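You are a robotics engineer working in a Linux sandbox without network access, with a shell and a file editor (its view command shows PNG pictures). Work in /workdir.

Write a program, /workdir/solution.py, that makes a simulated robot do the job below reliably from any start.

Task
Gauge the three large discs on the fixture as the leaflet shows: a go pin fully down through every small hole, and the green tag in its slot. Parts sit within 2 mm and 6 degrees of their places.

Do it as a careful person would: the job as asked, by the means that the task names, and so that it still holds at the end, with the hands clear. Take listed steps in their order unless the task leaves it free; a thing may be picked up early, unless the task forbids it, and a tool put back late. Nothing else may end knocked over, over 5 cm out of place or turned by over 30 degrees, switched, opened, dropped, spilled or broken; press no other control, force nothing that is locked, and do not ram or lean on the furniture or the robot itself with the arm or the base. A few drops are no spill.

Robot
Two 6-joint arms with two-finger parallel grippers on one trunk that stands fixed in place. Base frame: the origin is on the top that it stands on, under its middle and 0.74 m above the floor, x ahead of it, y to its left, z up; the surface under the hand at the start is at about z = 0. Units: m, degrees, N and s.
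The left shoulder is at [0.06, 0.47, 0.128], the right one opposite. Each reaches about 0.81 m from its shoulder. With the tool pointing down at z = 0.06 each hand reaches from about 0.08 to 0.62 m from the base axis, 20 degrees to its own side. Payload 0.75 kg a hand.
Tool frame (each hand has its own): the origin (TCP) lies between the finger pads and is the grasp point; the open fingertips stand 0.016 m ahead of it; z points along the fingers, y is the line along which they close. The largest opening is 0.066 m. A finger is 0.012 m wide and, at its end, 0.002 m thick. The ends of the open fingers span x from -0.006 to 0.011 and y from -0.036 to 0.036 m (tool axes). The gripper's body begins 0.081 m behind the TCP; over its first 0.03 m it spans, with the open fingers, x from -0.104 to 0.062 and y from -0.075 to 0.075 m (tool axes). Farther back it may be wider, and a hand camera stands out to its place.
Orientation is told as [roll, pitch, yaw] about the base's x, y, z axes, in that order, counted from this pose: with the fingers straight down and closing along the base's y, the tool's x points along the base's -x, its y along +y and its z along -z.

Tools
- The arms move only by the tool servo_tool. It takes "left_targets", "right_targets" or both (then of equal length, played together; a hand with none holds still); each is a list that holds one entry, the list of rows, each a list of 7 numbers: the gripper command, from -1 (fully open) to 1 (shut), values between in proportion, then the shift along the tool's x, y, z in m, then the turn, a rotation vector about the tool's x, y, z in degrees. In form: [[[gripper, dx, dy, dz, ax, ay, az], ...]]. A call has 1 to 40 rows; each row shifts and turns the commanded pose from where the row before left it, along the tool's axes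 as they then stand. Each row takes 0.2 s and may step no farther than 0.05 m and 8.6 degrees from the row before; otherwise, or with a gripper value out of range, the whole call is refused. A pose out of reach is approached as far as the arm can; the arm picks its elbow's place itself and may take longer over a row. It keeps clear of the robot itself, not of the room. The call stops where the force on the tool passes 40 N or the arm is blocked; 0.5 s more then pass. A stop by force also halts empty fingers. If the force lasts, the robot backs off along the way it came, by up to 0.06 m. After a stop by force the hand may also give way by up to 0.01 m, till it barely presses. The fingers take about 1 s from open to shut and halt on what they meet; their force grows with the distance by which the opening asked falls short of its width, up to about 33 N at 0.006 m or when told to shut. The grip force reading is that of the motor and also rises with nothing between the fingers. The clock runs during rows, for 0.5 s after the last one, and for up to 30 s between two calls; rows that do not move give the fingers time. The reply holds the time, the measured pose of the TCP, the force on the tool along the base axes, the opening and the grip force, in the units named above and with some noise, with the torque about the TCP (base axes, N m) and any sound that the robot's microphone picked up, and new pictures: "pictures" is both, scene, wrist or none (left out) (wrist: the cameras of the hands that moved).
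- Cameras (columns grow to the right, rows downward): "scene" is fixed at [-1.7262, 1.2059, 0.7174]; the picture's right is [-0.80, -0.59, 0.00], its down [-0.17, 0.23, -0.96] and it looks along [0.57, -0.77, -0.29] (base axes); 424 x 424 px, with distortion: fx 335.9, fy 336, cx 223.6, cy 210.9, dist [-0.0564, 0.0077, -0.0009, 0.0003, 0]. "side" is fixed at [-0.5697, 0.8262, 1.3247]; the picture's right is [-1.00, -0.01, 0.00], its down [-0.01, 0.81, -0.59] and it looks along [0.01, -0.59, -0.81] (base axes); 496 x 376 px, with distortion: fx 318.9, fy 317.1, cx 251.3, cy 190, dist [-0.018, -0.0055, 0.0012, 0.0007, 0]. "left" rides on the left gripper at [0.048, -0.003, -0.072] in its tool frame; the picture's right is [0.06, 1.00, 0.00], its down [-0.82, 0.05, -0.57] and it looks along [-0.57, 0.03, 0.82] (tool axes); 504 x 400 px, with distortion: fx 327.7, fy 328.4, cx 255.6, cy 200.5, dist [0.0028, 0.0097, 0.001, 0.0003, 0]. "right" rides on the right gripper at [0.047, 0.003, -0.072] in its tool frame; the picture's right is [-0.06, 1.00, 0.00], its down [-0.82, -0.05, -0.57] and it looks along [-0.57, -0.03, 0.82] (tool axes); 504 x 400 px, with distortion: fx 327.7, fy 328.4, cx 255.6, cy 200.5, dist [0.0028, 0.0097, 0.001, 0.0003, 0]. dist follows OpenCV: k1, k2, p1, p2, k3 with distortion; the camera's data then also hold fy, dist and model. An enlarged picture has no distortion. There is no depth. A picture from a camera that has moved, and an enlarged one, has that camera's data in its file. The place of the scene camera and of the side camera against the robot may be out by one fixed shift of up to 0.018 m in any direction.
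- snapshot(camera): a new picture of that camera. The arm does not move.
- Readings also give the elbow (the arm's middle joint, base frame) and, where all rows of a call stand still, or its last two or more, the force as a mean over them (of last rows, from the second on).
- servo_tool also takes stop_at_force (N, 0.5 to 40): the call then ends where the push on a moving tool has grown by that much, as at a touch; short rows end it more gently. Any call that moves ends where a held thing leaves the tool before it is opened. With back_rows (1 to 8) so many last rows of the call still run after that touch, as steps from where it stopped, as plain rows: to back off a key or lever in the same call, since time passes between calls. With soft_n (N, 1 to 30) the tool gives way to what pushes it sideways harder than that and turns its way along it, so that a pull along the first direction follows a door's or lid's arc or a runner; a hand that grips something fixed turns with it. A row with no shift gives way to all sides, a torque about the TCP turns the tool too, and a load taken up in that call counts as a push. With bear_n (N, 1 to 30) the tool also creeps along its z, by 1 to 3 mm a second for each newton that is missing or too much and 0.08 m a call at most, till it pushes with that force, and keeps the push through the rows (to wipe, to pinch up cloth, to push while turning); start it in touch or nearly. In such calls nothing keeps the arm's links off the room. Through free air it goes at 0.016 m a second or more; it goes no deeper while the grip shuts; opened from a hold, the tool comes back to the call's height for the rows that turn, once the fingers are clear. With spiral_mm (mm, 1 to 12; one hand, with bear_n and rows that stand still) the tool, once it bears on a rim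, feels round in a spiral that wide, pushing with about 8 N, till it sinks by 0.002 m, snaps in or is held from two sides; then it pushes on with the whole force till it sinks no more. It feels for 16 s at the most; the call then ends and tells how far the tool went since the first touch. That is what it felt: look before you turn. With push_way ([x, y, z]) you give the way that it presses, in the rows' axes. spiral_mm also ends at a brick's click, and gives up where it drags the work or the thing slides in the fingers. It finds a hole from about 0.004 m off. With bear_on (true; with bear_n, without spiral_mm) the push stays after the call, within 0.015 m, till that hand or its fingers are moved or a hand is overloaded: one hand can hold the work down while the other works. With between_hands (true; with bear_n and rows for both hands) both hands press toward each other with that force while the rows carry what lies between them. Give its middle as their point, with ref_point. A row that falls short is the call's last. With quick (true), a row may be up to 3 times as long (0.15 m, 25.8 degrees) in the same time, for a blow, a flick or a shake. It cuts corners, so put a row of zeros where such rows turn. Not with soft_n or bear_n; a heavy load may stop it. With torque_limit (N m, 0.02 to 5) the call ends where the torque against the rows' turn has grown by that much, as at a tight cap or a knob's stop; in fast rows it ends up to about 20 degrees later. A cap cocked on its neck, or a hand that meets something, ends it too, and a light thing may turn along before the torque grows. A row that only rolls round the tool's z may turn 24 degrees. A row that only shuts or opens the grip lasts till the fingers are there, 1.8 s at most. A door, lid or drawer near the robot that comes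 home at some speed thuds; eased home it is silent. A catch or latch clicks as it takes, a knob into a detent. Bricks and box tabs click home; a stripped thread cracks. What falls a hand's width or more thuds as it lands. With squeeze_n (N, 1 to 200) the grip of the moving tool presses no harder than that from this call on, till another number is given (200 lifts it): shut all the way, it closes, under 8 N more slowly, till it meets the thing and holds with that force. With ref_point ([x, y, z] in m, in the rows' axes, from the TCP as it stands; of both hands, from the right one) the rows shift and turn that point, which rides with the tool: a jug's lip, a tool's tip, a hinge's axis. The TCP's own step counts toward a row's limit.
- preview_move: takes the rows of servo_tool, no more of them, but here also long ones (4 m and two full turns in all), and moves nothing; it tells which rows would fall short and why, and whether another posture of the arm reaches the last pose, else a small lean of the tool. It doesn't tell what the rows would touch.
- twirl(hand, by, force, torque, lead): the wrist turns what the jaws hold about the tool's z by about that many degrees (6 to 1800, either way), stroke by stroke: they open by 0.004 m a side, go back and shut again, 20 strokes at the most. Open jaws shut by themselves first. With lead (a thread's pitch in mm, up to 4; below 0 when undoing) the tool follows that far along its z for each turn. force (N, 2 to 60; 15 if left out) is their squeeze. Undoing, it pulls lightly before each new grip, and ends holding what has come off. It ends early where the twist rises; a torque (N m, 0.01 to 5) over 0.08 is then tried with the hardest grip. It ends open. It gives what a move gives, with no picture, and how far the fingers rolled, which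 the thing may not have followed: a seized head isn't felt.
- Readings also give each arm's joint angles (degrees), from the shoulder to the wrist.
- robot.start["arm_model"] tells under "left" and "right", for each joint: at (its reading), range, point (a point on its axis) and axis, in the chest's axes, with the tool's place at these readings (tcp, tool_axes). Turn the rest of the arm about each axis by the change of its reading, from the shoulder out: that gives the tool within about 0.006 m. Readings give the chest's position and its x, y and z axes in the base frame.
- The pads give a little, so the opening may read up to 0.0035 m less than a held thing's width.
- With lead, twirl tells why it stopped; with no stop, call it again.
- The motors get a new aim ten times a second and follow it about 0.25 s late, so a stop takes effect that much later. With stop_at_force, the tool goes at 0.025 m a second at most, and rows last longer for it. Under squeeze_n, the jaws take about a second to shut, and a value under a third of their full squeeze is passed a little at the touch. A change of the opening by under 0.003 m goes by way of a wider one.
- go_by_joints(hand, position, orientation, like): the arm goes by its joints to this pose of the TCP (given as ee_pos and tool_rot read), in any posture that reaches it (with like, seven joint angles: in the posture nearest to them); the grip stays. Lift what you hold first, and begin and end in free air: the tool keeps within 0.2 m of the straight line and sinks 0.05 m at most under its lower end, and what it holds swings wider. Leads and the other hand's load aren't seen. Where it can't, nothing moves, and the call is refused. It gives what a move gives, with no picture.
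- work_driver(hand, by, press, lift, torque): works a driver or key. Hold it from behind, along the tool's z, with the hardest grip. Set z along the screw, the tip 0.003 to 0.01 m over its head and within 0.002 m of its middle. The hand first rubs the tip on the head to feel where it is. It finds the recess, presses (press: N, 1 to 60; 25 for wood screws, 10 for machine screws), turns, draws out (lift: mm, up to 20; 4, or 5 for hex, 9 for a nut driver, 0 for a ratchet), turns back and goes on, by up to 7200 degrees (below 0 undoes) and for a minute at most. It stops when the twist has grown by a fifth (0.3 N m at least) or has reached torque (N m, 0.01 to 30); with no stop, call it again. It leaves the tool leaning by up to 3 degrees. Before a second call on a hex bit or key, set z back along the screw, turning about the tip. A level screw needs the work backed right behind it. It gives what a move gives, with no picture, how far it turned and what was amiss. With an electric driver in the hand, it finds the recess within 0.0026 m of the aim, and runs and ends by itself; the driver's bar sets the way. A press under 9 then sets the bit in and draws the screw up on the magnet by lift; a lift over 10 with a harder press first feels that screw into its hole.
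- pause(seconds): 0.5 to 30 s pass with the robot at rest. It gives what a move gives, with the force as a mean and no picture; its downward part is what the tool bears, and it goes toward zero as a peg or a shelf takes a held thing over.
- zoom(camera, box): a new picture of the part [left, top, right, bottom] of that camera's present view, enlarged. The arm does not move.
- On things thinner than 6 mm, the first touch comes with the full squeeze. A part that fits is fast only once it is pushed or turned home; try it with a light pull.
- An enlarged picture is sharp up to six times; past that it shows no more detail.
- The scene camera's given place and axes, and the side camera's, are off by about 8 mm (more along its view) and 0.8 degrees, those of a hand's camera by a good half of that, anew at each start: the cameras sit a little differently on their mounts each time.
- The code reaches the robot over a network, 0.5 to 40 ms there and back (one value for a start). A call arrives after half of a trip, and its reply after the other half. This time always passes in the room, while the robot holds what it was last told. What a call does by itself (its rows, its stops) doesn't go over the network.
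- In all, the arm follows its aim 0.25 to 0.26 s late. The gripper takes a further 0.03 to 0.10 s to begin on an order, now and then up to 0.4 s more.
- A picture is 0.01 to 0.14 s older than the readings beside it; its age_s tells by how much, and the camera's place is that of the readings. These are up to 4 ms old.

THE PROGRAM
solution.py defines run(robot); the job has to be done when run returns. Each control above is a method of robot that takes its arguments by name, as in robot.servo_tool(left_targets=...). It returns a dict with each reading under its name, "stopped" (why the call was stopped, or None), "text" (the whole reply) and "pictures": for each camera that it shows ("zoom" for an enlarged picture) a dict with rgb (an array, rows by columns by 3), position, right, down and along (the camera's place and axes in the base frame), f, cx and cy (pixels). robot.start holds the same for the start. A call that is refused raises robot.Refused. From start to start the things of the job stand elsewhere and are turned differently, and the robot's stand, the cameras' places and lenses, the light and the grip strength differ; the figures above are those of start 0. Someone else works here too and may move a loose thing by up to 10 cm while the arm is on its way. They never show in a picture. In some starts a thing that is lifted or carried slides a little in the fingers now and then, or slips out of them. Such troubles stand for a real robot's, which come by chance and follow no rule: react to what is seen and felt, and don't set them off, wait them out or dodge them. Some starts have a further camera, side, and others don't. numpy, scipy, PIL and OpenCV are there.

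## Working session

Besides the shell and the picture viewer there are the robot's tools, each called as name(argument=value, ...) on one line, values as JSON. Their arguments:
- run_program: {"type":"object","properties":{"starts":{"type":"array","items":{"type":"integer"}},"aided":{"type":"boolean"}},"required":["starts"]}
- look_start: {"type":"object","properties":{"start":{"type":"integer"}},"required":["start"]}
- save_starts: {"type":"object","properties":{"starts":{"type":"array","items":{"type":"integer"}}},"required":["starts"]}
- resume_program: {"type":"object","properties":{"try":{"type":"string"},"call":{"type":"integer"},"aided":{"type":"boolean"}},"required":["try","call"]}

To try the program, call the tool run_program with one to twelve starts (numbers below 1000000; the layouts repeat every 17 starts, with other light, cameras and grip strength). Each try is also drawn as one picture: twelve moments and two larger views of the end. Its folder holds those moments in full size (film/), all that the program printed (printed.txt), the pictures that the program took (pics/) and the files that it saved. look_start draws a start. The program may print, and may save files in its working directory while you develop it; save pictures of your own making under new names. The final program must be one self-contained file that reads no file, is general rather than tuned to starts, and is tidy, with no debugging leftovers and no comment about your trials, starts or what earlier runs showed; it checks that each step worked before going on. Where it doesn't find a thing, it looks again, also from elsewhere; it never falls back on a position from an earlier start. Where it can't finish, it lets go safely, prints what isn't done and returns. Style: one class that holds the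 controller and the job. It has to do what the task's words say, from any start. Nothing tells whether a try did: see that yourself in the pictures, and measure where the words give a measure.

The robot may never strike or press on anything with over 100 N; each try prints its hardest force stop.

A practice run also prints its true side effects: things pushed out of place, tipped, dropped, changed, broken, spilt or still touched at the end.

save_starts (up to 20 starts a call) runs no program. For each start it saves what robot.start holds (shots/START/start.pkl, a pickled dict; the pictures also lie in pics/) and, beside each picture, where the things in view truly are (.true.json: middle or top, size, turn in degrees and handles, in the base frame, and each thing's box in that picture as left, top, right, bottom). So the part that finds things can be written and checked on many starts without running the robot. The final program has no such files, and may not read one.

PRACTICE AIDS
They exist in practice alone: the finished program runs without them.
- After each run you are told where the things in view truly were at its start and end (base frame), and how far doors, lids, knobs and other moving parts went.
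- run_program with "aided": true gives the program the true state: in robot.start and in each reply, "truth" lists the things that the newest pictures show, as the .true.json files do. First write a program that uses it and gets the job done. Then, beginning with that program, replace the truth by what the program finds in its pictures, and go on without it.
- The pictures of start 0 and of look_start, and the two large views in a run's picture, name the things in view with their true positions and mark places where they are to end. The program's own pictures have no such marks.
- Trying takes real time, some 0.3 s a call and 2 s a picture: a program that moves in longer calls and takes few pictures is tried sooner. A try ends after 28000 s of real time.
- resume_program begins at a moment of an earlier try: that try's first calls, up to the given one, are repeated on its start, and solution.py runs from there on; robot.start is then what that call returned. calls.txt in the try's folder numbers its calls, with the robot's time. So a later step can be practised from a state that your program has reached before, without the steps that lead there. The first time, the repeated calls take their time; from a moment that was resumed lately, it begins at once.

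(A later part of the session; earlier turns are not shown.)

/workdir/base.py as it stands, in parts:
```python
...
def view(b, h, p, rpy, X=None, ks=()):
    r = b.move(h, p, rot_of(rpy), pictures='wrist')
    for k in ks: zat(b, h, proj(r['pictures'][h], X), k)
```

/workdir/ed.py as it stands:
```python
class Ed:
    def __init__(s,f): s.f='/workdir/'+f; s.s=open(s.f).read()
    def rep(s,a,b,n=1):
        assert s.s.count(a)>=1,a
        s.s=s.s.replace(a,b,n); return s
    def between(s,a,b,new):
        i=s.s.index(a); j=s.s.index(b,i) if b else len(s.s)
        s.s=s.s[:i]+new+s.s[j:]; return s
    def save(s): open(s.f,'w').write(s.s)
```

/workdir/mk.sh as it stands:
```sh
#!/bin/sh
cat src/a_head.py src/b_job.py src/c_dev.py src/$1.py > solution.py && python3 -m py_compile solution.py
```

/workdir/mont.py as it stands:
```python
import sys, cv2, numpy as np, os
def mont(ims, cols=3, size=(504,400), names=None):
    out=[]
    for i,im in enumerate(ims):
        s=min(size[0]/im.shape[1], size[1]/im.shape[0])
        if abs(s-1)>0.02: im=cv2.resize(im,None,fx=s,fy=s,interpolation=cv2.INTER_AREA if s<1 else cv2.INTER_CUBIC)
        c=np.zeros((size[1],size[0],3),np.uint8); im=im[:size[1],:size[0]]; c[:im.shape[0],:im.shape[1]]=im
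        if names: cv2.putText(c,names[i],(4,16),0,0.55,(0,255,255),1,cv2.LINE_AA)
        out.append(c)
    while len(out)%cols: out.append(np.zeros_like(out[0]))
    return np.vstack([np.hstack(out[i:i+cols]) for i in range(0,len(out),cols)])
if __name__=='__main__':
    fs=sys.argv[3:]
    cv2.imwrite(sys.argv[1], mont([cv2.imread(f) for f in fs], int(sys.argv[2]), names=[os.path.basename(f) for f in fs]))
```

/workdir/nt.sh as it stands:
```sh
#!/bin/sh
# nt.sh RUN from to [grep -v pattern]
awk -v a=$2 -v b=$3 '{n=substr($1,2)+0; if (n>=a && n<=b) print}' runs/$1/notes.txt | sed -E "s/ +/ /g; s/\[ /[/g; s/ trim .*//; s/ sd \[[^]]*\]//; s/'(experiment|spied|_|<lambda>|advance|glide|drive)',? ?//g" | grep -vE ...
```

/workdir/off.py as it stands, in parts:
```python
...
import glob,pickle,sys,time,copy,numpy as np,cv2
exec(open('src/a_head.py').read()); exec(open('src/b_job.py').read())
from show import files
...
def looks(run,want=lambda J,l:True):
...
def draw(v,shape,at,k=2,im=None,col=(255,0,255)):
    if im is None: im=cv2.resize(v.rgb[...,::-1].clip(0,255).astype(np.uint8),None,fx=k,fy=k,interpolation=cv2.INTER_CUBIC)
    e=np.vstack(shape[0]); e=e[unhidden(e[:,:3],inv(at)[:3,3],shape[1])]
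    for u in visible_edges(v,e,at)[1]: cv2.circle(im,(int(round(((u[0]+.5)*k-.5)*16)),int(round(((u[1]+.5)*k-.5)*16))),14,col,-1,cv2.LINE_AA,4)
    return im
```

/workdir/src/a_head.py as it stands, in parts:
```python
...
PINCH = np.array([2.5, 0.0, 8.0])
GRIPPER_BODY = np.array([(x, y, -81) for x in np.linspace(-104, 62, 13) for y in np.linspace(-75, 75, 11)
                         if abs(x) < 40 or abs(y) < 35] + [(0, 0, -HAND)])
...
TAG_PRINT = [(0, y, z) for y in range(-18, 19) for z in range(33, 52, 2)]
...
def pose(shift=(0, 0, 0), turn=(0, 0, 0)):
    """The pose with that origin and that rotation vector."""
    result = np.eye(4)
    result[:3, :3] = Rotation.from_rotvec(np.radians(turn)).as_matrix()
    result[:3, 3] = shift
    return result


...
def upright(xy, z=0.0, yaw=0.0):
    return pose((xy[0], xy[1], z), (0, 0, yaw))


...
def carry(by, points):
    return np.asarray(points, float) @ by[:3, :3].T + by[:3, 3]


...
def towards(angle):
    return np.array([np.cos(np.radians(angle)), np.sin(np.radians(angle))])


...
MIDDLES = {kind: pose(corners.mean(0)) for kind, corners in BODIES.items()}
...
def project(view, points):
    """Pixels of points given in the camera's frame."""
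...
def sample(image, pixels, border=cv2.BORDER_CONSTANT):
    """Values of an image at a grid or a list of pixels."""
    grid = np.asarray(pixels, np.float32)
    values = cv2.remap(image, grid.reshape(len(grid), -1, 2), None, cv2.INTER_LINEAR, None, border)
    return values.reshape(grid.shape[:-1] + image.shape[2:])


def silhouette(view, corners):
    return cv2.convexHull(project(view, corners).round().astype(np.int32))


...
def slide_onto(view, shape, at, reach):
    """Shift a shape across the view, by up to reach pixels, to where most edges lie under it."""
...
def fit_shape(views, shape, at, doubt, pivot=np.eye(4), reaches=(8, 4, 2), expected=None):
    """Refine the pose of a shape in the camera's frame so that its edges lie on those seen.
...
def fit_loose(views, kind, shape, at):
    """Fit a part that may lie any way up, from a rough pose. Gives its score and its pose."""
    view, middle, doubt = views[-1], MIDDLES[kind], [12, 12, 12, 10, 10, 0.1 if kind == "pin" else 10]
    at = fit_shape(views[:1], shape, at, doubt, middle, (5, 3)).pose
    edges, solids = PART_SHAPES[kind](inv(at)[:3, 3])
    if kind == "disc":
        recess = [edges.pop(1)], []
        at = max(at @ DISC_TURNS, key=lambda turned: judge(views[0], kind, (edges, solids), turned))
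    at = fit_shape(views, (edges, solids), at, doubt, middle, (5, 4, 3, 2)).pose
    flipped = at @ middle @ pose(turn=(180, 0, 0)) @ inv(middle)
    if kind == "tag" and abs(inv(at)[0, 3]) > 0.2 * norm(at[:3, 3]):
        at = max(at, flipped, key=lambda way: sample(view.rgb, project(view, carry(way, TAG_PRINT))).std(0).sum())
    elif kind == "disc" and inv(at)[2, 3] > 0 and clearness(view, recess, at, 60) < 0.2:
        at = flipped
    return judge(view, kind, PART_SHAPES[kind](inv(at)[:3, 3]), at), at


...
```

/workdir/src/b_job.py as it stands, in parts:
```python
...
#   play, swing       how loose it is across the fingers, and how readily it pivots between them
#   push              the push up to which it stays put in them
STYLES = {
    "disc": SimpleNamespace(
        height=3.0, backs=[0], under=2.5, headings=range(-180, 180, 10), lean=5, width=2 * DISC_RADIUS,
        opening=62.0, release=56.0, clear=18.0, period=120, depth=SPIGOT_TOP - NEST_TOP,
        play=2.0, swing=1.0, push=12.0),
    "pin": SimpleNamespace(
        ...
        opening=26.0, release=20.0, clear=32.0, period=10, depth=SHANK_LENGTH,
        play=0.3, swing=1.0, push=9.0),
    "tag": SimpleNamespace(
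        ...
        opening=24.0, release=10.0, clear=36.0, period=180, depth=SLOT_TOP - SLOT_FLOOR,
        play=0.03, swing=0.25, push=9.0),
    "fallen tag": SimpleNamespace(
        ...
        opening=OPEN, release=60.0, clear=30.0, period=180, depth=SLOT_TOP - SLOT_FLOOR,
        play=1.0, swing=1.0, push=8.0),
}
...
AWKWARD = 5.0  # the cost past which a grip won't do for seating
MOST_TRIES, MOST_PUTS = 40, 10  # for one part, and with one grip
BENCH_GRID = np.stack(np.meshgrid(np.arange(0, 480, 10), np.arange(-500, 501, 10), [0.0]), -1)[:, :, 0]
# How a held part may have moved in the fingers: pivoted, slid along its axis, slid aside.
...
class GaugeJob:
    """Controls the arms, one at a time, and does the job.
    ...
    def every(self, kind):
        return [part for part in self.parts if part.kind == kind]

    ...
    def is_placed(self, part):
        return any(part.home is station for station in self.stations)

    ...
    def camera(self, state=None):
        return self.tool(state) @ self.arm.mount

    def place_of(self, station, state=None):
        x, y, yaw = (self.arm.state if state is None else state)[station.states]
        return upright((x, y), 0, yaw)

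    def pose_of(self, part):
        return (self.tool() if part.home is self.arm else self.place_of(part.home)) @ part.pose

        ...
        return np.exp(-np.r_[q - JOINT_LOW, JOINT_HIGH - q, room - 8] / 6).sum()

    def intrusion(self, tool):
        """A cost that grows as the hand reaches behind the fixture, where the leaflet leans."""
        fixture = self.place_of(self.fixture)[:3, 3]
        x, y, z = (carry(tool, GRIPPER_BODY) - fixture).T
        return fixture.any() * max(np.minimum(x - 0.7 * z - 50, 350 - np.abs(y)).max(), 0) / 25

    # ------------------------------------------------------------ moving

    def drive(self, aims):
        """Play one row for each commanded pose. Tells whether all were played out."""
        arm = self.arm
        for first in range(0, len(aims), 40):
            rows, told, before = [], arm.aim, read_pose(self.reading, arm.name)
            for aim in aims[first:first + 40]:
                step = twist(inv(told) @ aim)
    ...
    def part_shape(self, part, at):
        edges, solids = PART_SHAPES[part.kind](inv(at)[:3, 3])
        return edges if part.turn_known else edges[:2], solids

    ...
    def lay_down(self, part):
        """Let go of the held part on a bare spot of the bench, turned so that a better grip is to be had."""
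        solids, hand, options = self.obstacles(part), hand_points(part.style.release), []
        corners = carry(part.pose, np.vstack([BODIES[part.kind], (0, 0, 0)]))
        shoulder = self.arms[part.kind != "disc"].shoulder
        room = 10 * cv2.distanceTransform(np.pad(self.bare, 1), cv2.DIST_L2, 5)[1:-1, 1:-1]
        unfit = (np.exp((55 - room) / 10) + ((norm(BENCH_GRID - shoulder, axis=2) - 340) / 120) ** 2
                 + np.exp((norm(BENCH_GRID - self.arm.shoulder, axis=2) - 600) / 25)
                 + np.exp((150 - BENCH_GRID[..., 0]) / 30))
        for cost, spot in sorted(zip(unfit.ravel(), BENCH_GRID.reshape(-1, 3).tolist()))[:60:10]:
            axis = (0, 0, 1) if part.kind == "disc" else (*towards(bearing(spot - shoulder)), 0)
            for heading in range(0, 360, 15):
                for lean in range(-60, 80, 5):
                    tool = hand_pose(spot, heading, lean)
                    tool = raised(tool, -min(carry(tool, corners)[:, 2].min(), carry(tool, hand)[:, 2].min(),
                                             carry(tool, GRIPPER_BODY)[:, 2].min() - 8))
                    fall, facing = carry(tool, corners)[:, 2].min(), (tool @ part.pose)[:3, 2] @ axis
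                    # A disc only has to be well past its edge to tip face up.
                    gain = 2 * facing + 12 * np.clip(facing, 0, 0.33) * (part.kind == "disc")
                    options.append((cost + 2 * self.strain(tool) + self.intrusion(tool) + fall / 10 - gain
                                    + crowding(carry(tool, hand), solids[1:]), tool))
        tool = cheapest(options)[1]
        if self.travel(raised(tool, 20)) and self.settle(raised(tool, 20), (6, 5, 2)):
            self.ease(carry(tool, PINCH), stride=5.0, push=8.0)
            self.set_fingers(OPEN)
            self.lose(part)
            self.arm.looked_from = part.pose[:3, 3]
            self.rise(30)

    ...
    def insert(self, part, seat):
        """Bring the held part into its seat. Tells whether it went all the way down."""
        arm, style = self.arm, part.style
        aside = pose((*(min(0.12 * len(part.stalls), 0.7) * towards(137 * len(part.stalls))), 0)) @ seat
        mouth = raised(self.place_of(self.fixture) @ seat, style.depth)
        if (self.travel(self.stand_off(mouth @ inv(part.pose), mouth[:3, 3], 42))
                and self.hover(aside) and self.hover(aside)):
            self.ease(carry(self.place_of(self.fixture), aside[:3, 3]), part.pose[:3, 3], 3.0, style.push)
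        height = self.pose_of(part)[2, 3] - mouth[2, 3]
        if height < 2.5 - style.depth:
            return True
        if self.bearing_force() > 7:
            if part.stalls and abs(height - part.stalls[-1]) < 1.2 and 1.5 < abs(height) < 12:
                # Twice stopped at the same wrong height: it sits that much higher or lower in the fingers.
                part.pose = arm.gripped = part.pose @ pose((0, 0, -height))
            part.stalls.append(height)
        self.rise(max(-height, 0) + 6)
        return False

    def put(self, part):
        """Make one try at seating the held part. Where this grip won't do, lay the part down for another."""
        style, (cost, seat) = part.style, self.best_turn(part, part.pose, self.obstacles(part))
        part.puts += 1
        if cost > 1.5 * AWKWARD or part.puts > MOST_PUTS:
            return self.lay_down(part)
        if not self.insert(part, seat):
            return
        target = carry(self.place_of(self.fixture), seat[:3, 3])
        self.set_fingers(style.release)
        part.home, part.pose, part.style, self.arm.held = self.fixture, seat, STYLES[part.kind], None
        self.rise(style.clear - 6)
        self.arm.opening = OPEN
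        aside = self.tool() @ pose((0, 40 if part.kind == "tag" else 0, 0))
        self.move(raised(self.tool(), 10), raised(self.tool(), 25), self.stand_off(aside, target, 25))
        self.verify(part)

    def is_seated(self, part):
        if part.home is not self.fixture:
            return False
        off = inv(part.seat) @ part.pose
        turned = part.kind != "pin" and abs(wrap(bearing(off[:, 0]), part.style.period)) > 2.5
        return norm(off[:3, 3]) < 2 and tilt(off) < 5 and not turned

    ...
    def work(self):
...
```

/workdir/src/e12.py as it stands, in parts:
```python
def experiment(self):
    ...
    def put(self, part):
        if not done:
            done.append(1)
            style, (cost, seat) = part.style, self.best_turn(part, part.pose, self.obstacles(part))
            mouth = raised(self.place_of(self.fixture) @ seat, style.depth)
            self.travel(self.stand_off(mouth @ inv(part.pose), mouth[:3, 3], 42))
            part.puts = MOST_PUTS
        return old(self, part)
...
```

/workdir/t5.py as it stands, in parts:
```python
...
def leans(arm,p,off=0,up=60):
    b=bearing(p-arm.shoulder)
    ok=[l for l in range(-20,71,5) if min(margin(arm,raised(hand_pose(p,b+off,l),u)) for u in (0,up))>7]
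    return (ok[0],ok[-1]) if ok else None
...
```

```bash
cd /workdir && python - <<'E'
from ed import Ed
e=Ed('src/b_job.py')
e.rep('''#   push              the push up to which it stays put in them
''','''#   push              the push up to which it stays put in them
#   hunt, puts        the steps in which a pivot that the camera can't see is tried out, and the tries with one grip
''')
e.rep('swing=1.0, push=12.0),','swing=1.0, push=12.0, hunt=0.0, puts=10),')
e.rep('swing=1.0, push=9.0),','swing=1.0, push=9.0, hunt=0.0, puts=10),')
e.rep('swing=0.25, push=9.0),','swing=0.25, push=9.0, hunt=1.7, puts=24),')
e.rep('swing=1.0, push=8.0),','swing=1.0, push=8.0, hunt=0.8, puts=24),')
e.rep('''MOST_TRIES, MOST_PUTS = 40, 10  # for one part, and with one grip
''','''MOST_TRIES = 60  # for one part
HUNT = (0, 0, 0, 1, -1, 0, 2, -2, 3, -3, 4, -4)
''')
e.rep('part.puts > MOST_PUTS','part.puts > style.puts')
e.rep('''        arm, style = self.arm, part.style
        aside = pose((*(min(0.12 * len(part.stalls), 0.7) * towards(137 * len(part.stalls))), 0)) @ seat
''','''        arm, style, stalls = self.arm, part.style, len(part.stalls)
        pivoted = inv(part.pose) @ pose(PINCH, (0, style.hunt * HUNT[stalls % len(HUNT)], 0)) @ pose(-PINCH) @ part.pose
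        aside = pose((*(min(0.12 * stalls, 0.7) * towards(137 * stalls) * (1 if not style.hunt else 0.5)), 0)) @ seat @ pivoted
''')
e.rep('''        aside = pose((*(min(0.12 * stalls, 0.7) * towards(137 * stalls) * (1 if not style.hunt else 0.5)), 0)) @ seat @ pivoted
''','''        spiral = min(0.12 * stalls, 0.35 if style.hunt else 0.7) * towards(137 * stalls)
        aside = upright(spiral) @ seat @ pivoted
''')
e.rep('if height < 2.5 - style.depth:','if height < min(2.5 + style.hunt - style.depth, 0):')
e.rep('if height < min(2.5 + style.hunt - style.depth, 0):','if height < 2.5 + style.hunt - style.depth:')
e.between('''    def intrusion(self, tool):''','''    # ------------------------------------------------------------ moving''','''    def trespass(self, points):
        """For each point, a cost that grows as it lies behind the fixture, where the leaflet leans."""
        fixture = self.place_of(self.fixture)[:3, 3]
        x, y, z = np.moveaxis(points - fixture, -1, 0)
        depth = fixture.any() * np.minimum(x - 0.7 * z - 50, 350 - np.abs(y)).clip(0)
        return depth / 25 + (depth / 50) ** 2

    def intrusion(self, tool):
        return self.trespass(carry(tool, GRIPPER_BODY)).max()

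''')
e.rep('''        unfit = (np.exp((55 - room) / 10) + ((norm(BENCH_GRID - shoulder, axis=2) - 340) / 120) ** 2
                 + np.exp((norm(BENCH_GRID - self.arm.shoulder, axis=2) - 600) / 25)
                 + np.exp((150 - BENCH_GRID[..., 0]) / 30))
''','''        # The hand that takes up a lying pin or tag leans out beyond it.
        beyond = BENCH_GRID + 0.35 * (part.kind != "disc") * (BENCH_GRID - shoulder) * (1, 1, 0)
        unfit = (np.exp((55 - room) / 10) + ((norm(BENCH_GRID - shoulder, axis=2) - 340) / 120) ** 2
                 + np.exp((norm(BENCH_GRID - self.arm.shoulder, axis=2) - 600) / 25)
                 + np.exp((150 - BENCH_GRID[..., 0]) / 30) + self.trespass(beyond))
''')
e.save()
e=Ed('src/a_head.py')
e.rep('''        at = max(at, flipped, key=lambda way: sample(view.rgb, project(view, carry(way, TAG_PRINT))).std(0).sum())
''','''        at = max(at, flipped, key=lambda way: roughness(view, carry(way, TAG_PRINT)))
''')
e.rep('''def silhouette(view, corners):''','''def roughness(view, points):
    """How much the picture changes from each of these points to the next."""
    return np.abs(np.diff(sample(view.rgb, project(view, points)), axis=0)).sum()


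def silhouette(view, corners):''')
e.save()
E
cat > t40.py <<'E'
exec(open('off.py').read())
for d in sorted(glob.glob('runs/034*')):
    out=[]
    for J,V,l in looks(d,lambda J,l:J.parts[-1].astray and J.is_placed(J.parts[-1]) and len(l['ids'])==2 and J.parts[-1].style.width>5):
        p=J.parts[-1]; at=inv(J.camera())@J.pose_of(p); M=MIDDLES['tag']
        at=slide_onto(V[0],J.part_shape(p,at),at,30); at=fit_shape(V,J.part_shape(p,at),at,[12]*3+[10]*3,M,(8,5,3,2)).pose
        fl=at@M@pose(turn=(180,0,0))@inv(M); v=V[-1]
        s=[sample(v.rgb,project(v,carry(w,TAG_PRINT))).std(0).sum() for w in (at,fl)]; r=[roughness(v,carry(w,TAG_PRINT)) for w in (at,fl)]
        out.append((s[0]/s[1],r[0]/r[1]))
    if out: print(d,len(out),np.sort(out,0)[:4].T)
E
OMP_NUM_THREADS=1 python t40.py
cat > src/e13.py <<'E'


def experiment(self):
    GaugeJob.unseated = lambda self: [p for p in self.every("tag") if not self.is_seated(p)]
    old = GaugeJob.put
    done = []
    def put(self, part):
        if not done:
            done.append(1)
            t = np.random.default_rng(int(self.robot.start["pictures"]["left"]["rgb"].sum())).choice([-6, -4.5, -3, 3, 4.5, 6])
            print("forced", t)
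            part.pose = self.arm.gripped = part.pose @ pose((0, 0.6 * t, 0.36 * t), (t, 0, 0))
        return old(self, part)
    GaugeJob.put = put
    self.work()
    print("tries", self.parts[-1].tries)
E
./mk.sh e13
```

```text
runs/034_start237 30 [[0.61 0.61 0.64 1.57]
 [0.94 0.96 0.99 1.73]]
runs/034_start303 5 [[ 0.96  2.92  6.83 10.14]
 [ 1.14  2.96  6.99 12.6 ]]
runs/034_start306 31 [[0.47 0.52 0.55 0.57]
 [0.75 0.8  0.8  0.87]]
runs/034_start310 3 [[ 3.01  3.03  4.25]
 [ 7.66 11.25 23.29]]/workdir/t40.py:9: RuntimeWarning: divide by zero encountered in scalar divide
  out.append((s[0]/s[1],r[0]/r[1]))
```

run_program(starts=[314,237,301,223,1016,1017], aided=true)

```text
start 314: the program ran to its end; ended at 221 s after 170 calls; force stops 0; side effects: none; picture: runs/035_start314/film.png
truly, at the start (base frame, m): gauged tag middle [0.37, 0.332, 0.041], turned -73.0 degrees; large flange disc middle [0.276, 0.386, 0.027], turned -21.0 degrees; large flange disc middle [0.299, 0.309, 0.027], turned 42.0 degrees; go pin middle [0.289, -0.262, 0.03], turned -119.0 degrees; go pin middle [0.272, -0.294, 0.03], turned -119.0 degrees; gauge fixture middle [0.308, 0.04, 0.02], turned -90.0 degrees; pin rack middle [0.24, -0.276, 0.009], turned -119.0 degrees; disc stand middle [0.321, 0.357, 0.016], turned -73.0 degrees; leaflet middle [0.607, -0.007, 0.133], turned -97.0 degrees
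truly, at the end (base frame, m): gauged tag middle [0.319, -0.074, 0.048], turned -90.0 degrees; large flange disc middle [0.276, 0.386, 0.027], turned -21.0 degrees; go pin middle [0.209, -0.259, 0.03], turned -119.0 degrees; go pin middle [0.191, -0.29, 0.03], turned -119.0 degrees; go pin middle [0.258, -0.245, 0.03], turned -119.0 degrees; go pin middle [0.24, -0.276, 0.03], turned -119.0 degrees; go pin middle [0.223, -0.308, 0.03], turned -119.0 degrees; go pin middle [0.289, -0.262, 0.03], turned -119.0 degrees; go pin middle [0.272, -0.294, 0.03], turned -119.0 degrees; go pin middle [0.254, -0.325, 0.03], turned -119.0 degrees; disc stand middle [0.321, 0.357, 0.016], turned -73.0 degrees; pin rack middle [0.24, -0.276, 0.009], turned -119.0 degrees; gearbox cover middle [0.283, 0.685, 0.008], turned -86.0 degrees; gauge fixture middle [0.308, 0.04, 0.02], turned -90.0 degrees
forced -6.0
Done: three discs, nine pins and the tag are seated.
tries 9
calls 170 pictures 45 time 220.6

start 237: the program ran to its end; ended at 101 s after 67 calls; force stops 0; side effects: none; picture: runs/035_start237/film.png
truly, at the start (base frame, m): gauged tag middle [0.111, 0.266, 0.041], turned -67.0 degrees; large flange disc middle [0.012, 0.309, 0.027], turned -15.0 degrees; large flange disc middle [0.043, 0.235, 0.027], turned 48.0 degrees; large flange disc middle [0.081, 0.338, 0.027], turned -59.0 degrees; pin rack middle [0.089, -0.273, 0.009], turned -116.0 degrees; leaflet middle [0.396, -0.018, 0.133], turned -99.0 degrees; gearbox cover middle [0.083, 0.635, 0.008], turned -86.0 degrees; ring gear middle [0.178, 0.78, 0.009], turned -98.0 degrees; disc stand middle [0.059, 0.285, 0.016], turned -67.0 degrees
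truly, at the end (base frame, m): gauged tag middle [0.119, -0.123, 0.048], turned -90.0 degrees; large flange disc middle [0.012, 0.309, 0.027], turned -15.0 degrees; go pin middle [0.073, -0.225, 0.03], turned -116.0 degrees; go pin middle [0.057, -0.257, 0.03], turned -116.0 degrees; go pin middle [0.041, -0.289, 0.03], turned -116.0 degrees; large flange disc middle [0.043, 0.235, 0.027], turned 48.0 degrees; go pin middle [0.105, -0.241, 0.03], turned -116.0 degrees; go pin middle [0.089, -0.273, 0.03], turned -116.0 degrees; go pin middle [0.073, -0.305, 0.03], turned -116.0 degrees; large flange disc middle [0.081, 0.338, 0.027], turned -59.0 degrees; go pin middle [0.137, -0.257, 0.03], turned -116.0 degrees; go pin middle [0.121, -0.289, 0.03], turned -116.0 degrees; go pin middle [0.105, -0.321, 0.03], turned -116.0 degrees; pin rack middle [0.089, -0.273, 0.009], turned -116.0 degrees; disc stand middle [0.06, 0.286, 0.016], turned -67.0 degrees; gearbox cover middle [0.083, 0.635, 0.008], turned -86.0 degrees
forced 3.0
Done: three discs, nine pins and the tag are seated.
tries 2
calls 67 pictures 17 time 101.5

start 301: the program ran to its end; ended at 97 s after 63 calls; force stops 0; side effects: none; picture: runs/035_start301/film.png
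truly, at the start (base frame, m): gauged tag middle [0.074, 0.2, 0.041], turned -123.0 degrees; large flange disc middle [0.01, 0.239, 0.027], turned -8.0 degrees; pin rack middle [0.128, -0.314, 0.009], turned -82.0 degrees; ring gear middle [0.228, 0.73, 0.009], turned -98.0 degrees
truly, at the end (base frame, m): gauged tag middle [0.168, -0.174, 0.048], turned -90.0 degrees; go pin middle [0.097, -0.355, 0.03], turned -82.0 degrees; large flange disc middle [0.01, 0.239, 0.027], turned -8.0 degrees; go pin middle [0.122, -0.278, 0.03], turned -82.0 degrees; go pin middle [0.128, -0.314, 0.03], turned -82.0 degrees; go pin middle [0.133, -0.349, 0.03], turned -82.0 degrees; go pin middle [0.158, -0.273, 0.03], turned -82.0 degrees; go pin middle [0.163, -0.309, 0.03], turned -82.0 degrees; go pin middle [0.168, -0.344, 0.03], turned -82.0 degrees; pin rack middle [0.128, -0.314, 0.009], turned -82.0 degrees; disc stand middle [0.061, 0.254, 0.016], turned -123.0 degrees; ring gear middle [0.228, 0.73, 0.009], turned -98.0 degrees; ring gear middle [0.128, 0.73, 0.009], turned -84.0 degrees; gauge fixture middle [0.158, -0.06, 0.02], turned -90.0 degrees; leaflet middle [0.414, 0.053, 0.133], turned -99.0 degrees
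forced -4.5
Done: three discs, nine pins and the tag are seated.
tries 2
calls 63 pictures 17 time 97.2

start 223: the program ran to its end; ended at 114 s after 78 calls; force stops 0; side effects: none; picture: runs/035_start223/film.png
truly, at the start (base frame, m): gauged tag middle [0.338, 0.274, 0.041], turned -80.0 degrees; large flange disc middle [0.25, 0.338, 0.027], turned -28.0 degrees; large flange disc middle [0.264, 0.259, 0.027], turned 35.0 degrees; large flange disc middle [0.324, 0.351, 0.027], turned -72.0 degrees; gauge fixture middle [0.308, -0.01, 0.02], turned -90.0 degrees; pin rack middle [0.206, -0.269, 0.009], turned -98.0 degrees; leaflet middle [0.564, 0.083, 0.133], turned -92.0 degrees; disc stand middle [0.292, 0.305, 0.016], turned -80.0 degrees
truly, at the end (base frame, m): gauged tag middle [0.318, -0.123, 0.048], turned -90.0 degrees; large flange disc middle [0.25, 0.338, 0.027], turned -28.0 degrees; go pin middle [0.176, -0.228, 0.03], turned -98.0 degrees; go pin middle [0.17, -0.264, 0.03], turned -98.0 degrees; go pin middle [0.165, -0.299, 0.03], turned -98.0 degrees; large flange disc middle [0.264, 0.259, 0.027], turned 35.0 degrees; go pin middle [0.211, -0.233, 0.03], turned -98.0 degrees; go pin middle [0.206, -0.269, 0.03], turned -98.0 degrees; go pin middle [0.201, -0.305, 0.03], turned -98.0 degrees; large flange disc middle [0.324, 0.351, 0.027], turned -72.0 degrees; go pin middle [0.236, -0.31, 0.03], turned -98.0 degrees; disc stand middle [0.292, 0.305, 0.016], turned -80.0 degrees; pin rack middle [0.206, -0.269, 0.009], turned -98.0 degrees; gearbox cover middle [0.283, 0.635, 0.008], turned -86.0 degrees; thumb nut middle [0.378, 0.605, 0.008], turned -90.0 degrees; thumb nut middle [0.378, 0.67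, 0.008], turned -90.0 degrees
forced -3.0
Done: three discs, nine pins and the tag are seated.
tries 3
calls 78 pictures 20 time 114.3

start 1016: the program ran to its end; ended at 136 s after 90 calls; force stops 0; side effects: none; picture: runs/035_start1016/film.png
truly, at the start (base frame, m): gauged tag middle [0.23, 0.218, 0.041], turned -84.0 degrees; large flange disc middle [0.147, 0.287, 0.027], turned -32.0 degrees; large flange disc middle [0.156, 0.208, 0.027], turned 31.0 degrees; go pin middle [0.287, -0.325, 0.03], turned -94.0 degrees; go pin middle [0.285, -0.361, 0.03], turned -94.0 degrees; go pin middle [0.282, -0.397, 0.03], turned -94.0 degrees; large flange disc middle [0.222, 0.295, 0.027], turned -76.0 degrees; go pin middle [0.323, -0.328, 0.03], turned -94.0 degrees; go pin middle [0.32, -0.364, 0.03], turned -94.0 degrees; go pin middle [0.318, -0.399, 0.03], turned -94.0 degrees; leaflet middle [0.478, 0.038, 0.133], turned -102.0 degrees; pin rack middle [0.285, -0.361, 0.009], turned -94.0 degrees; gauge fixture middle [0.258, -0.06, 0.02], turned -90.0 degrees; disc stand middle [0.187, 0.251, 0.016], turned -84.0 degrees
truly, at the end (base frame, m): gauged tag middle [0.268, -0.173, 0.048], turned -90.0 degrees; large flange disc middle [0.148, 0.287, 0.027], turned -32.0 degrees; go pin middle [0.251, -0.322, 0.03], turned -94.0 degrees; go pin middle [0.249, -0.358, 0.03], turned -94.0 degrees; go pin middle [0.246, -0.394, 0.03], turned -94.0 degrees; large flange disc middle [0.156, 0.207, 0.027], turned 31.0 degrees; go pin middle [0.287, -0.325, 0.03], turned -94.0 degrees; go pin middle [0.285, -0.361, 0.03], turned -94.0 degrees; go pin middle [0.282, -0.397, 0.03], turned -94.0 degrees; large flange disc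 middle [0.222, 0.295, 0.027], turned -76.0 degrees; go pin middle [0.323, -0.328, 0.03], turned -94.0 degrees; go pin middle [0.32, -0.364, 0.03], turned -94.0 degrees; go pin middle [0.318, -0.399, 0.03], turned -94.0 degrees; pin rack middle [0.285, -0.361, 0.009], turned -94.0 degrees; disc stand middle [0.187, 0.251, 0.016], turned -84.0 degrees; gearbox cover middle [0.233, 0.585, 0.008], turned -86.0 degrees
forced -4.5
Done: three discs, nine pins and the tag are seated.
tries 3
calls 90 pictures 21 time 136.4

start 1017: the program ran to its end; ended at 200 s after 143 calls; force stops 0; side effects: none; picture: runs/035_start1017/film.png
truly, at the start (base frame, m): gauged tag middle [0.256, 0.317, 0.041], turned -99.0 degrees; large flange disc middle [0.193, 0.405, 0.027], turned -47.0 degrees; go pin middle [0.228, -0.212, 0.03], turned -95.0 degrees; large flange disc middle [0.181, 0.326, 0.027], turned 16.0 degrees; go pin middle [0.264, -0.215, 0.03], turned -95.0 degrees; large flange disc middle [0.268, 0.394, 0.027], turned -91.0 degrees; leaflet middle [0.437, 0.062, 0.133], turned -88.0 degrees; pin rack middle [0.261, -0.251, 0.009], turned -95.0 degrees; disc stand middle [0.222, 0.36, 0.016], turned -99.0 degrees; gauge fixture middle [0.158, 0.04, 0.02], turned -90.0 degrees
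truly, at the end (base frame, m): gauged tag middle [0.168, -0.074, 0.048], turned -90.0 degrees; large flange disc middle [0.193, 0.405, 0.027], turned -47.0 degrees; go pin middle [0.228, -0.212, 0.03], turned -95.0 degrees; go pin middle [0.225, -0.248, 0.03], turned -95.0 degrees; go pin middle [0.222, -0.284, 0.03], turned -95.0 degrees; large flange disc middle [0.181, 0.326, 0.027], turned 16.0 degrees; go pin middle [0.264, -0.215, 0.03], turned -95.0 degrees; go pin middle [0.261, -0.251, 0.03], turned -95.0 degrees; go pin middle [0.257, -0.287, 0.03], turned -95.0 degrees; large flange disc middle [0.268, 0.394, 0.027], turned -91.0 degrees; go pin middle [0.3, -0.219, 0.03], turned -95.0 degrees; go pin middle [0.297, -0.255, 0.03], turned -95.0 degrees; go pin middle [0.293, -0.29, 0.03], turned -95.0 degrees; disc stand middle [0.222, 0.36, 0.016], turned -99.0 degrees; pin rack middle [0.261, -0.251, 0.009], turned -95.0 degrees; thumb nut middle [0.228, 0.655, 0.008], turned -90.0 degrees
forced -6.0
Done: three discs, nine pins and the tag are seated.
tries 6
calls 143 pictures 33 time 199.6
```

```bash
cd /workdir && cat > t40.py <<'E'
exec(open('off.py').read())
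from mont import mont
ims=[];names=[]
for d in ('runs/034_start237','runs/034_start303','runs/034_start306'):
    n=0
    for J,V,l in looks(d,lambda J,l:J.parts[-1].astray and J.is_placed(J.parts[-1]) and len(l['ids'])==2 and J.parts[-1].style.width>5):
        p=J.parts[-1]; at=inv(J.camera())@J.pose_of(p); M=MIDDLES['tag']
        at=slide_onto(V[0],J.part_shape(p,at),at,30); at=fit_shape(V,J.part_shape(p,at),at,[12]*3+[10]*3,M,(8,5,3,2)).pose
        fl=at@M@pose(turn=(180,0,0))@inv(M); v=V[-1]
        r=[roughness(v,carry(w,TAG_PRINT)) for w in (at,fl)]
        if r[0]<1.3*r[1] and n<4: n+=1; ims.append(draw(v,J.part_shape(p,at),at,1)); names.append(f'{d[-3:]} {v.id} {r[0]:.0f} {r[1]:.0f}')
cv2.imwrite('my/a.png',mont(ims,4,(300,238),names))
E
OMP_NUM_THREADS=1 python t40.py; W=150 ./nt.sh 034_start237 40 200 "see (left|right)|=====|ease \(-?0.[01] -?0.[01] -|PLAN left|stray [0-9]{3}|settle" | head -30
```

```text
[40 p12] ease (-4.9 -3.1 16.5 F6) (-5.1 -2.9 16.0 F8) (-6.0 -2.6 14.3 F7) (-6.3 -2.6 12.4 F9)
[41 p12] fingers 66.0 65.5 0.1
[45 p12] LAY done True [303. -42. 23.] tilt 35 way 167
[45 p12] SEARCH tag 1
[50 p15] PLAN right tag cost 15.56 lean 75.0 heading -258.51 q [70. 50. 54. -8. 89. -30.] strain 0.13 gap -2.25
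[53 p17] stray 1 0.71 [266.1 -5.3 -0.2] tilt 90 way 101 moved [-0.1 2.9 -0.4 0.2 -0.1 0.8]
[58 p19] stray 1 0.74 [264.8 -5.3 0.2] tilt 90 way 101 moved [-0.4 1.3 0.2 -0. 0. 0.1]
[66 p19] ease (2.3 1.0 31.1 F2) (-0.7 1.5 25.9 F4) (-0.2 0.7 20.8 F3) (0.3 0.2 16.6 F4) (0.6 -0.2 13.5 F4) (0.5 0.2 8.4 F4) (-0.1 0.2 5.0 F5) (-0.2 0.
[67 p19] fingers 0 48.7 32.8
[69 p21] stray 1 0.71 [259.4 -9. 0.8] tilt 90 way 102 moved [-0.6 6. -2.5 -0.9 0.3 0.3]
[71 p21] LAY tag 1 lean -70.42
[76 p21] ease (-2.5 0.8 17.5 F3) (-2.9 0.7 11.5 F3) (-2.1 0.2 7.6 F4) (-1.5 -0.2 3.3 F3) (-1.4 -0.4 0.6 F7)
[77 p21] fingers 66.0 65.8 0.1
[81 p21] LAY done True [165. -54. -2.] tilt 61 way 29
[81 p21] SEARCH tag 1
[86 p24] PLAN right tag cost 10.94 lean 125.0 heading 30.04 q [83. 19. 115. -54. 34. 97.] strain 0.04 gap 1.08
[87 p24] PLAN right tag cost 10.94 lean 125.0 heading 30.04 q [83. 19. 115. -54. 34. 97.] strain 0.04 gap 1.08
[90 p26] stray 1 0.56 [188.9 -40.5 4.4] tilt 90 way 30 moved [-0.4 3.3 -4.2 -0. -0. -3.5]
[95 p28] stray 1 0.59 [188.3 -39.8 5.3] tilt 89 way -150 moved [-1. 0.8 -0.2 -179.7 0.3 2.1]
[95 p28] SEARCH tag 1
[100 p31] PLAN right tag cost 11.16 lean 55.0 heading 31.6 q [64. 52. 55. 18. 105. 32.] strain 0.17 gap 2.85
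[104 p33] stray 1 0.79 [191.2 -39. 3.1] tilt 89 way 28 moved [2. -0.4 -2.1 0.3 -2.3 0.8]
[109 p35] stray 1 0.7 [190.6 -39.8 3.1] tilt 90 way 28 moved [-0. -0.5 -1. 0.1 1.2 0.1]
[117 p35] ease (-0.2 0.6 32.8 F2) (-0.3 1.5 28.6 F4) (-0.5 1.1 24.3 F3) (-0.4 0.1 20.9 F3) (-0.2 0.1 16.3 F3) (-0.1 -0.8 11.9 F4) (-0.2 -0.9 7.8 F4) (
[118 p35] fingers 0 48.7 33.0
[120 p37] stray 1 0.64 [189.7 -39.6 3. ] tilt 91 way 28 moved [0.1 0.6 -0.7 0.1 0.8 -0.2]
[122 p37] LAY tag 1 lean -117.74
[127 p37] ease (0.3 2.9 22.9 F4) (0.4 2.7 16.9 F4) (0.2 3.2 10.9 F4) (0.3 2.1 4.0 F2) (0.2 0.3 0.8 F5)
[128 p37] fingers 66.0 65.2 0.0
[132 p37] LAY done True [175. 52. 4.] tilt 92 way 16
```

View /workdir/my/a.png

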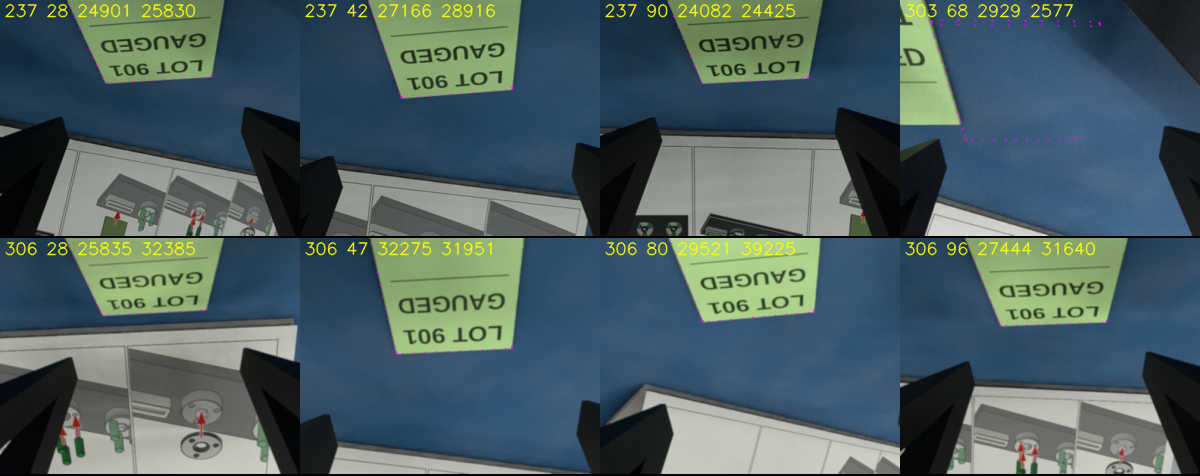

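```bash
cd /workdir && python - <<'E'
from ed import Ed
e=Ed('src/a_head.py')
e.between('''def roughness(view, points):''','''def silhouette''','''def roughness(view, points):
    """How much the free part of a picture changes from each of these points to the next."""
    pixels = project(view, points)
    values = sample(view.rgb, pixels, cv2.BORDER_REPLICATE)[sample(view.free, pixels) > 0]
    return np.abs(np.diff(values, axis=0)).sum()


''')
e.save()
E
sed -i 's/part.puts = MOST_PUTS/part.puts = 99/' src/e12.py; ./mk.sh e12
```

```text
(no output)
```

run_program(starts=[237,306,301,303,1016], aided=true)

```text
start 237: the program ran to its end; ended at 466 s after 344 calls; force stops 0; side effects: none; picture: runs/036_start237/film.png
truly, at the start (base frame, m): gauged tag middle [0.111, 0.266, 0.041], turned -67.0 degrees; large flange disc middle [0.012, 0.309, 0.027], turned -15.0 degrees; large flange disc middle [0.043, 0.235, 0.027], turned 48.0 degrees; large flange disc middle [0.081, 0.338, 0.027], turned -59.0 degrees; pin rack middle [0.089, -0.273, 0.009], turned -116.0 degrees; leaflet middle [0.396, -0.018, 0.133], turned -99.0 degrees; gearbox cover middle [0.083, 0.635, 0.008], turned -86.0 degrees; ring gear middle [0.178, 0.78, 0.009], turned -98.0 degrees; disc stand middle [0.059, 0.285, 0.016], turned -67.0 degrees
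truly, at the end (base frame, m): gauged tag middle [0.118, -0.122, 0.052], turned -90.0 degrees; large flange disc middle [0.012, 0.309, 0.027], turned -15.0 degrees; go pin middle [0.073, -0.225, 0.03], turned -116.0 degrees; go pin middle [0.057, -0.257, 0.03], turned -116.0 degrees; go pin middle [0.041, -0.289, 0.03], turned -116.0 degrees; large flange disc middle [0.043, 0.235, 0.027], turned 48.0 degrees; go pin middle [0.105, -0.241, 0.03], turned -116.0 degrees; go pin middle [0.089, -0.273, 0.03], turned -116.0 degrees; go pin middle [0.073, -0.305, 0.03], turned -116.0 degrees; large flange disc middle [0.081, 0.338, 0.027], turned -59.0 degrees; go pin middle [0.137, -0.257, 0.03], turned -116.0 degrees; go pin middle [0.121, -0.289, 0.03], turned -116.0 degrees; go pin middle [0.105, -0.321, 0.03], turned -116.0 degrees; pin rack middle [0.089, -0.273, 0.009], turned -116.0 degrees; disc stand middle [0.06, 0.285, 0.016], turned -67.0 degrees; gearbox cover middle [0.083, 0.635, 0.008], turned -86.0 degrees
Done: three discs, nine pins and the tag are seated.
tries 16
calls 344 pictures 74 time 466.0

start 306: the program ran to its end; ended at 173 s after 117 calls; force stops 0; side effects: none; picture: runs/036_start306/film.png
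truly, at the start (base frame, m): gauged tag middle [0.199, 0.208, 0.041], turned -102.0 degrees; large flange disc middle [0.142, 0.3, 0.027], turned -50.0 degrees; go pin middle [0.177, -0.358, 0.03], turned -124.0 degrees; large flange disc middle [0.125, 0.221, 0.027], turned 13.0 degrees; go pin middle [0.247, -0.319, 0.03], turned -124.0 degrees; go pin middle [0.207, -0.378, 0.03], turned -124.0 degrees; large flange disc middle [0.215, 0.284, 0.027], turned -94.0 degrees; go pin middle [0.277, -0.339, 0.03], turned -124.0 degrees; go pin middle [0.257, -0.369, 0.03], turned -124.0 degrees; go pin middle [0.236, -0.399, 0.03], turned -124.0 degrees; pin rack middle [0.227, -0.348, 0.009], turned -124.0 degrees; thumb nut middle [0.278, 0.555, 0.008], turned -90.0 degrees; leaflet middle [0.463, -0.185, 0.133], turned -92.0 degrees; thumb nut middle [0.278, 0.62, 0.008], turned -90.0 degrees; gearbox cover middle [0.183, 0.585, 0.008], turned -86.0 degrees; ring gear middle [0.278, 0.73, 0.009], turned -98.0 degrees
truly, at the end (base frame, m): gauged tag middle [0.218, -0.172, 0.048], turned 90.0 degrees; large flange disc middle [0.142, 0.3, 0.027], turned -50.0 degrees; go pin middle [0.218, -0.298, 0.03], turned -124.0 degrees; go pin middle [0.197, -0.328, 0.03], turned -124.0 degrees; go pin middle [0.177, -0.358, 0.03], turned -124.0 degrees; large flange disc middle [0.125, 0.221, 0.027], turned 13.0 degrees; go pin middle [0.247, -0.319, 0.03], turned -124.0 degrees; go pin middle [0.227, -0.348, 0.03], turned -124.0 degrees; go pin middle [0.207, -0.378, 0.03], turned -124.0 degrees; large flange disc middle [0.215, 0.284, 0.027], turned -94.0 degrees; go pin middle [0.277, -0.339, 0.03], turned -124.0 degrees; go pin middle [0.257, -0.369, 0.03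], turned -124.0 degrees; go pin middle [0.236, -0.399, 0.03], turned -124.0 degrees; pin rack middle [0.227, -0.348, 0.009], turned -124.0 degrees; thumb nut middle [0.278, 0.555, 0.008], turned -90.0 degrees; disc stand middle [0.168, 0.253, 0.016], turned -102.0 degrees
Done: three discs, nine pins and the tag are seated.
tries 6
calls 117 pictures 30 time 172.6

start 301: the program ran to its end; ended at 387 s after 229 calls; force stops 0; side effects: none; picture: runs/036_start301/film.png
truly, at the start (base frame, m): gauged tag middle [0.074, 0.2, 0.041], turned -123.0 degrees; large flange disc middle [0.01, 0.239, 0.027], turned -8.0 degrees; pin rack middle [0.128, -0.314, 0.009], turned -82.0 degrees; ring gear middle [0.228, 0.73, 0.009], turned -98.0 degrees
truly, at the end (base frame, m): gauged tag middle [0.168, -0.172, 0.048], turned 90.0 degrees; large flange disc middle [0.01, 0.239, 0.027], turned -8.0 degrees; go pin middle [0.122, -0.278, 0.03], turned -82.0 degrees; go pin middle [0.158, -0.273, 0.03], turned -82.0 degrees; go pin middle [0.163, -0.309, 0.03], turned -82.0 degrees; go pin middle [0.168, -0.344, 0.03], turned -82.0 degrees; pin rack middle [0.128, -0.314, 0.009], turned -82.0 degrees; disc stand middle [0.061, 0.254, 0.016], turned -123.0 degrees; ring gear middle [0.228, 0.73, 0.009], turned -98.0 degrees; ring gear middle [0.128, 0.73, 0.009], turned -84.0 degrees; gauge fixture middle [0.158, -0.06, 0.02], turned -90.0 degrees; leaflet middle [0.414, 0.052, 0.133], turned -99.0 degrees
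Done: three discs, nine pins and the tag are seated.
tries 15
calls 229 pictures 59 time 386.9

start 303: the program ran to its end; ended at 203 s after 124 calls; force stops 0; side effects: none; picture: runs/036_start303/film.png
truly, at the start (base frame, m): gauged tag middle [0.256, 0.317, 0.041], turned -99.0 degrees; large flange disc middle [0.193, 0.405, 0.027], turned -47.0 degrees; go pin middle [0.228, -0.212, 0.03], turned -95.0 degrees; large flange disc middle [0.181, 0.326, 0.027], turned 16.0 degrees; go pin middle [0.264, -0.215, 0.03], turned -95.0 degrees; large flange disc middle [0.267, 0.394, 0.027], turned -91.0 degrees; go pin middle [0.3, -0.219, 0.03], turned -95.0 degrees; go pin middle [0.297, -0.254, 0.03], turned -95.0 degrees; leaflet middle [0.437, 0.062, 0.133], turned -88.0 degrees; pin rack middle [0.261, -0.251, 0.009], turned -95.0 degrees; gauge fixture middle [0.158, 0.04, 0.02], turned -90.0 degrees; disc stand middle [0.222, 0.36, 0.016], turned -99.0 degrees
truly, at the end (base frame, m): gauged tag middle [0.169, -0.073, 0.048], turned 90.0 degrees; large flange disc middle [0.193, 0.405, 0.027], turned -47.0 degrees; go pin middle [0.228, -0.212, 0.03], turned -95.0 degrees; go pin middle [0.225, -0.248, 0.03], turned -95.0 degrees; go pin middle [0.222, -0.284, 0.03], turned -95.0 degrees; large flange disc middle [0.181, 0.326, 0.027], turned 16.0 degrees; go pin middle [0.264, -0.215, 0.03], turned -95.0 degrees; go pin middle [0.261, -0.251, 0.03], turned -95.0 degrees; go pin middle [0.258, -0.287, 0.03], turned -95.0 degrees; large flange disc middle [0.267, 0.394, 0.027], turned -91.0 degrees; go pin middle [0.3, -0.219, 0.03], turned -95.0 degrees; go pin middle [0.297, -0.254, 0.03], turned -95.0 degrees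; go pin middle [0.293, -0.29, 0.03], turned -95.0 degrees; disc stand middle [0.222, 0.36, 0.016], turned -99.0 degrees; pin rack middle [0.261, -0.251, 0.009], turned -95.0 degrees; thumb nut middle [0.228, 0.655, 0.008], turned -90.0 degrees
Done: three discs, nine pins and the tag are seated.
tries 6
calls 124 pictures 34 time 203.3

start 1016: the program ran to its end; ended at 217 s after 149 calls; force stops 0; side effects: none; picture: runs/036_start1016/film.png
truly, at the start (base frame, m): gauged tag middle [0.23, 0.218, 0.041], turned -84.0 degrees; large flange disc middle [0.147, 0.287, 0.027], turned -32.0 degrees; large flange disc middle [0.156, 0.208, 0.027], turned 31.0 degrees; go pin middle [0.287, -0.325, 0.03], turned -94.0 degrees; go pin middle [0.285, -0.361, 0.03], turned -94.0 degrees; go pin middle [0.282, -0.397, 0.03], turned -94.0 degrees; large flange disc middle [0.222, 0.295, 0.027], turned -76.0 degrees; go pin middle [0.323, -0.328, 0.03], turned -94.0 degrees; go pin middle [0.32, -0.364, 0.03], turned -94.0 degrees; go pin middle [0.318, -0.399, 0.03], turned -94.0 degrees; leaflet middle [0.478, 0.038, 0.133], turned -102.0 degrees; pin rack middle [0.285, -0.361, 0.009], turned -94.0 degrees; gauge fixture middle [0.258, -0.06, 0.02], turned -90.0 degrees; disc stand middle [0.187, 0.251, 0.016], turned -84.0 degrees
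truly, at the end (base frame, m): gauged tag middle [0.268, -0.172, 0.048], turned 90.0 degrees; large flange disc middle [0.148, 0.287, 0.027], turned -32.0 degrees; go pin middle [0.251, -0.322, 0.03], turned -94.0 degrees; go pin middle [0.249, -0.358, 0.03], turned -94.0 degrees; go pin middle [0.246, -0.394, 0.03], turned -94.0 degrees; large flange disc middle [0.156, 0.208, 0.027], turned 31.0 degrees; go pin middle [0.287, -0.325, 0.03], turned -94.0 degrees; go pin middle [0.285, -0.361, 0.03], turned -94.0 degrees; go pin middle [0.282, -0.397, 0.03], turned -94.0 degrees; large flange disc middle [0.222, 0.295, 0.027], turned -76.0 degrees; go pin middle [0.323, -0.328, 0.03], turned -94.0 degrees; go pin middle [0.32, -0.364, 0.03], turned -94.0 degrees; go pin middle [0.318, -0.399, 0.03], turned -94.0 degrees; pin rack middle [0.285, -0.361, 0.009], turned -94.0 degrees; disc stand middle [0.187, 0.251, 0.016], turned -84.0 degrees; gearbox cover middle [0.233, 0.585, 0.008], turned -86.0 degrees
Done: three discs, nine pins and the tag are seated.
tries 8
calls 149 pictures 38 time 217.2
```

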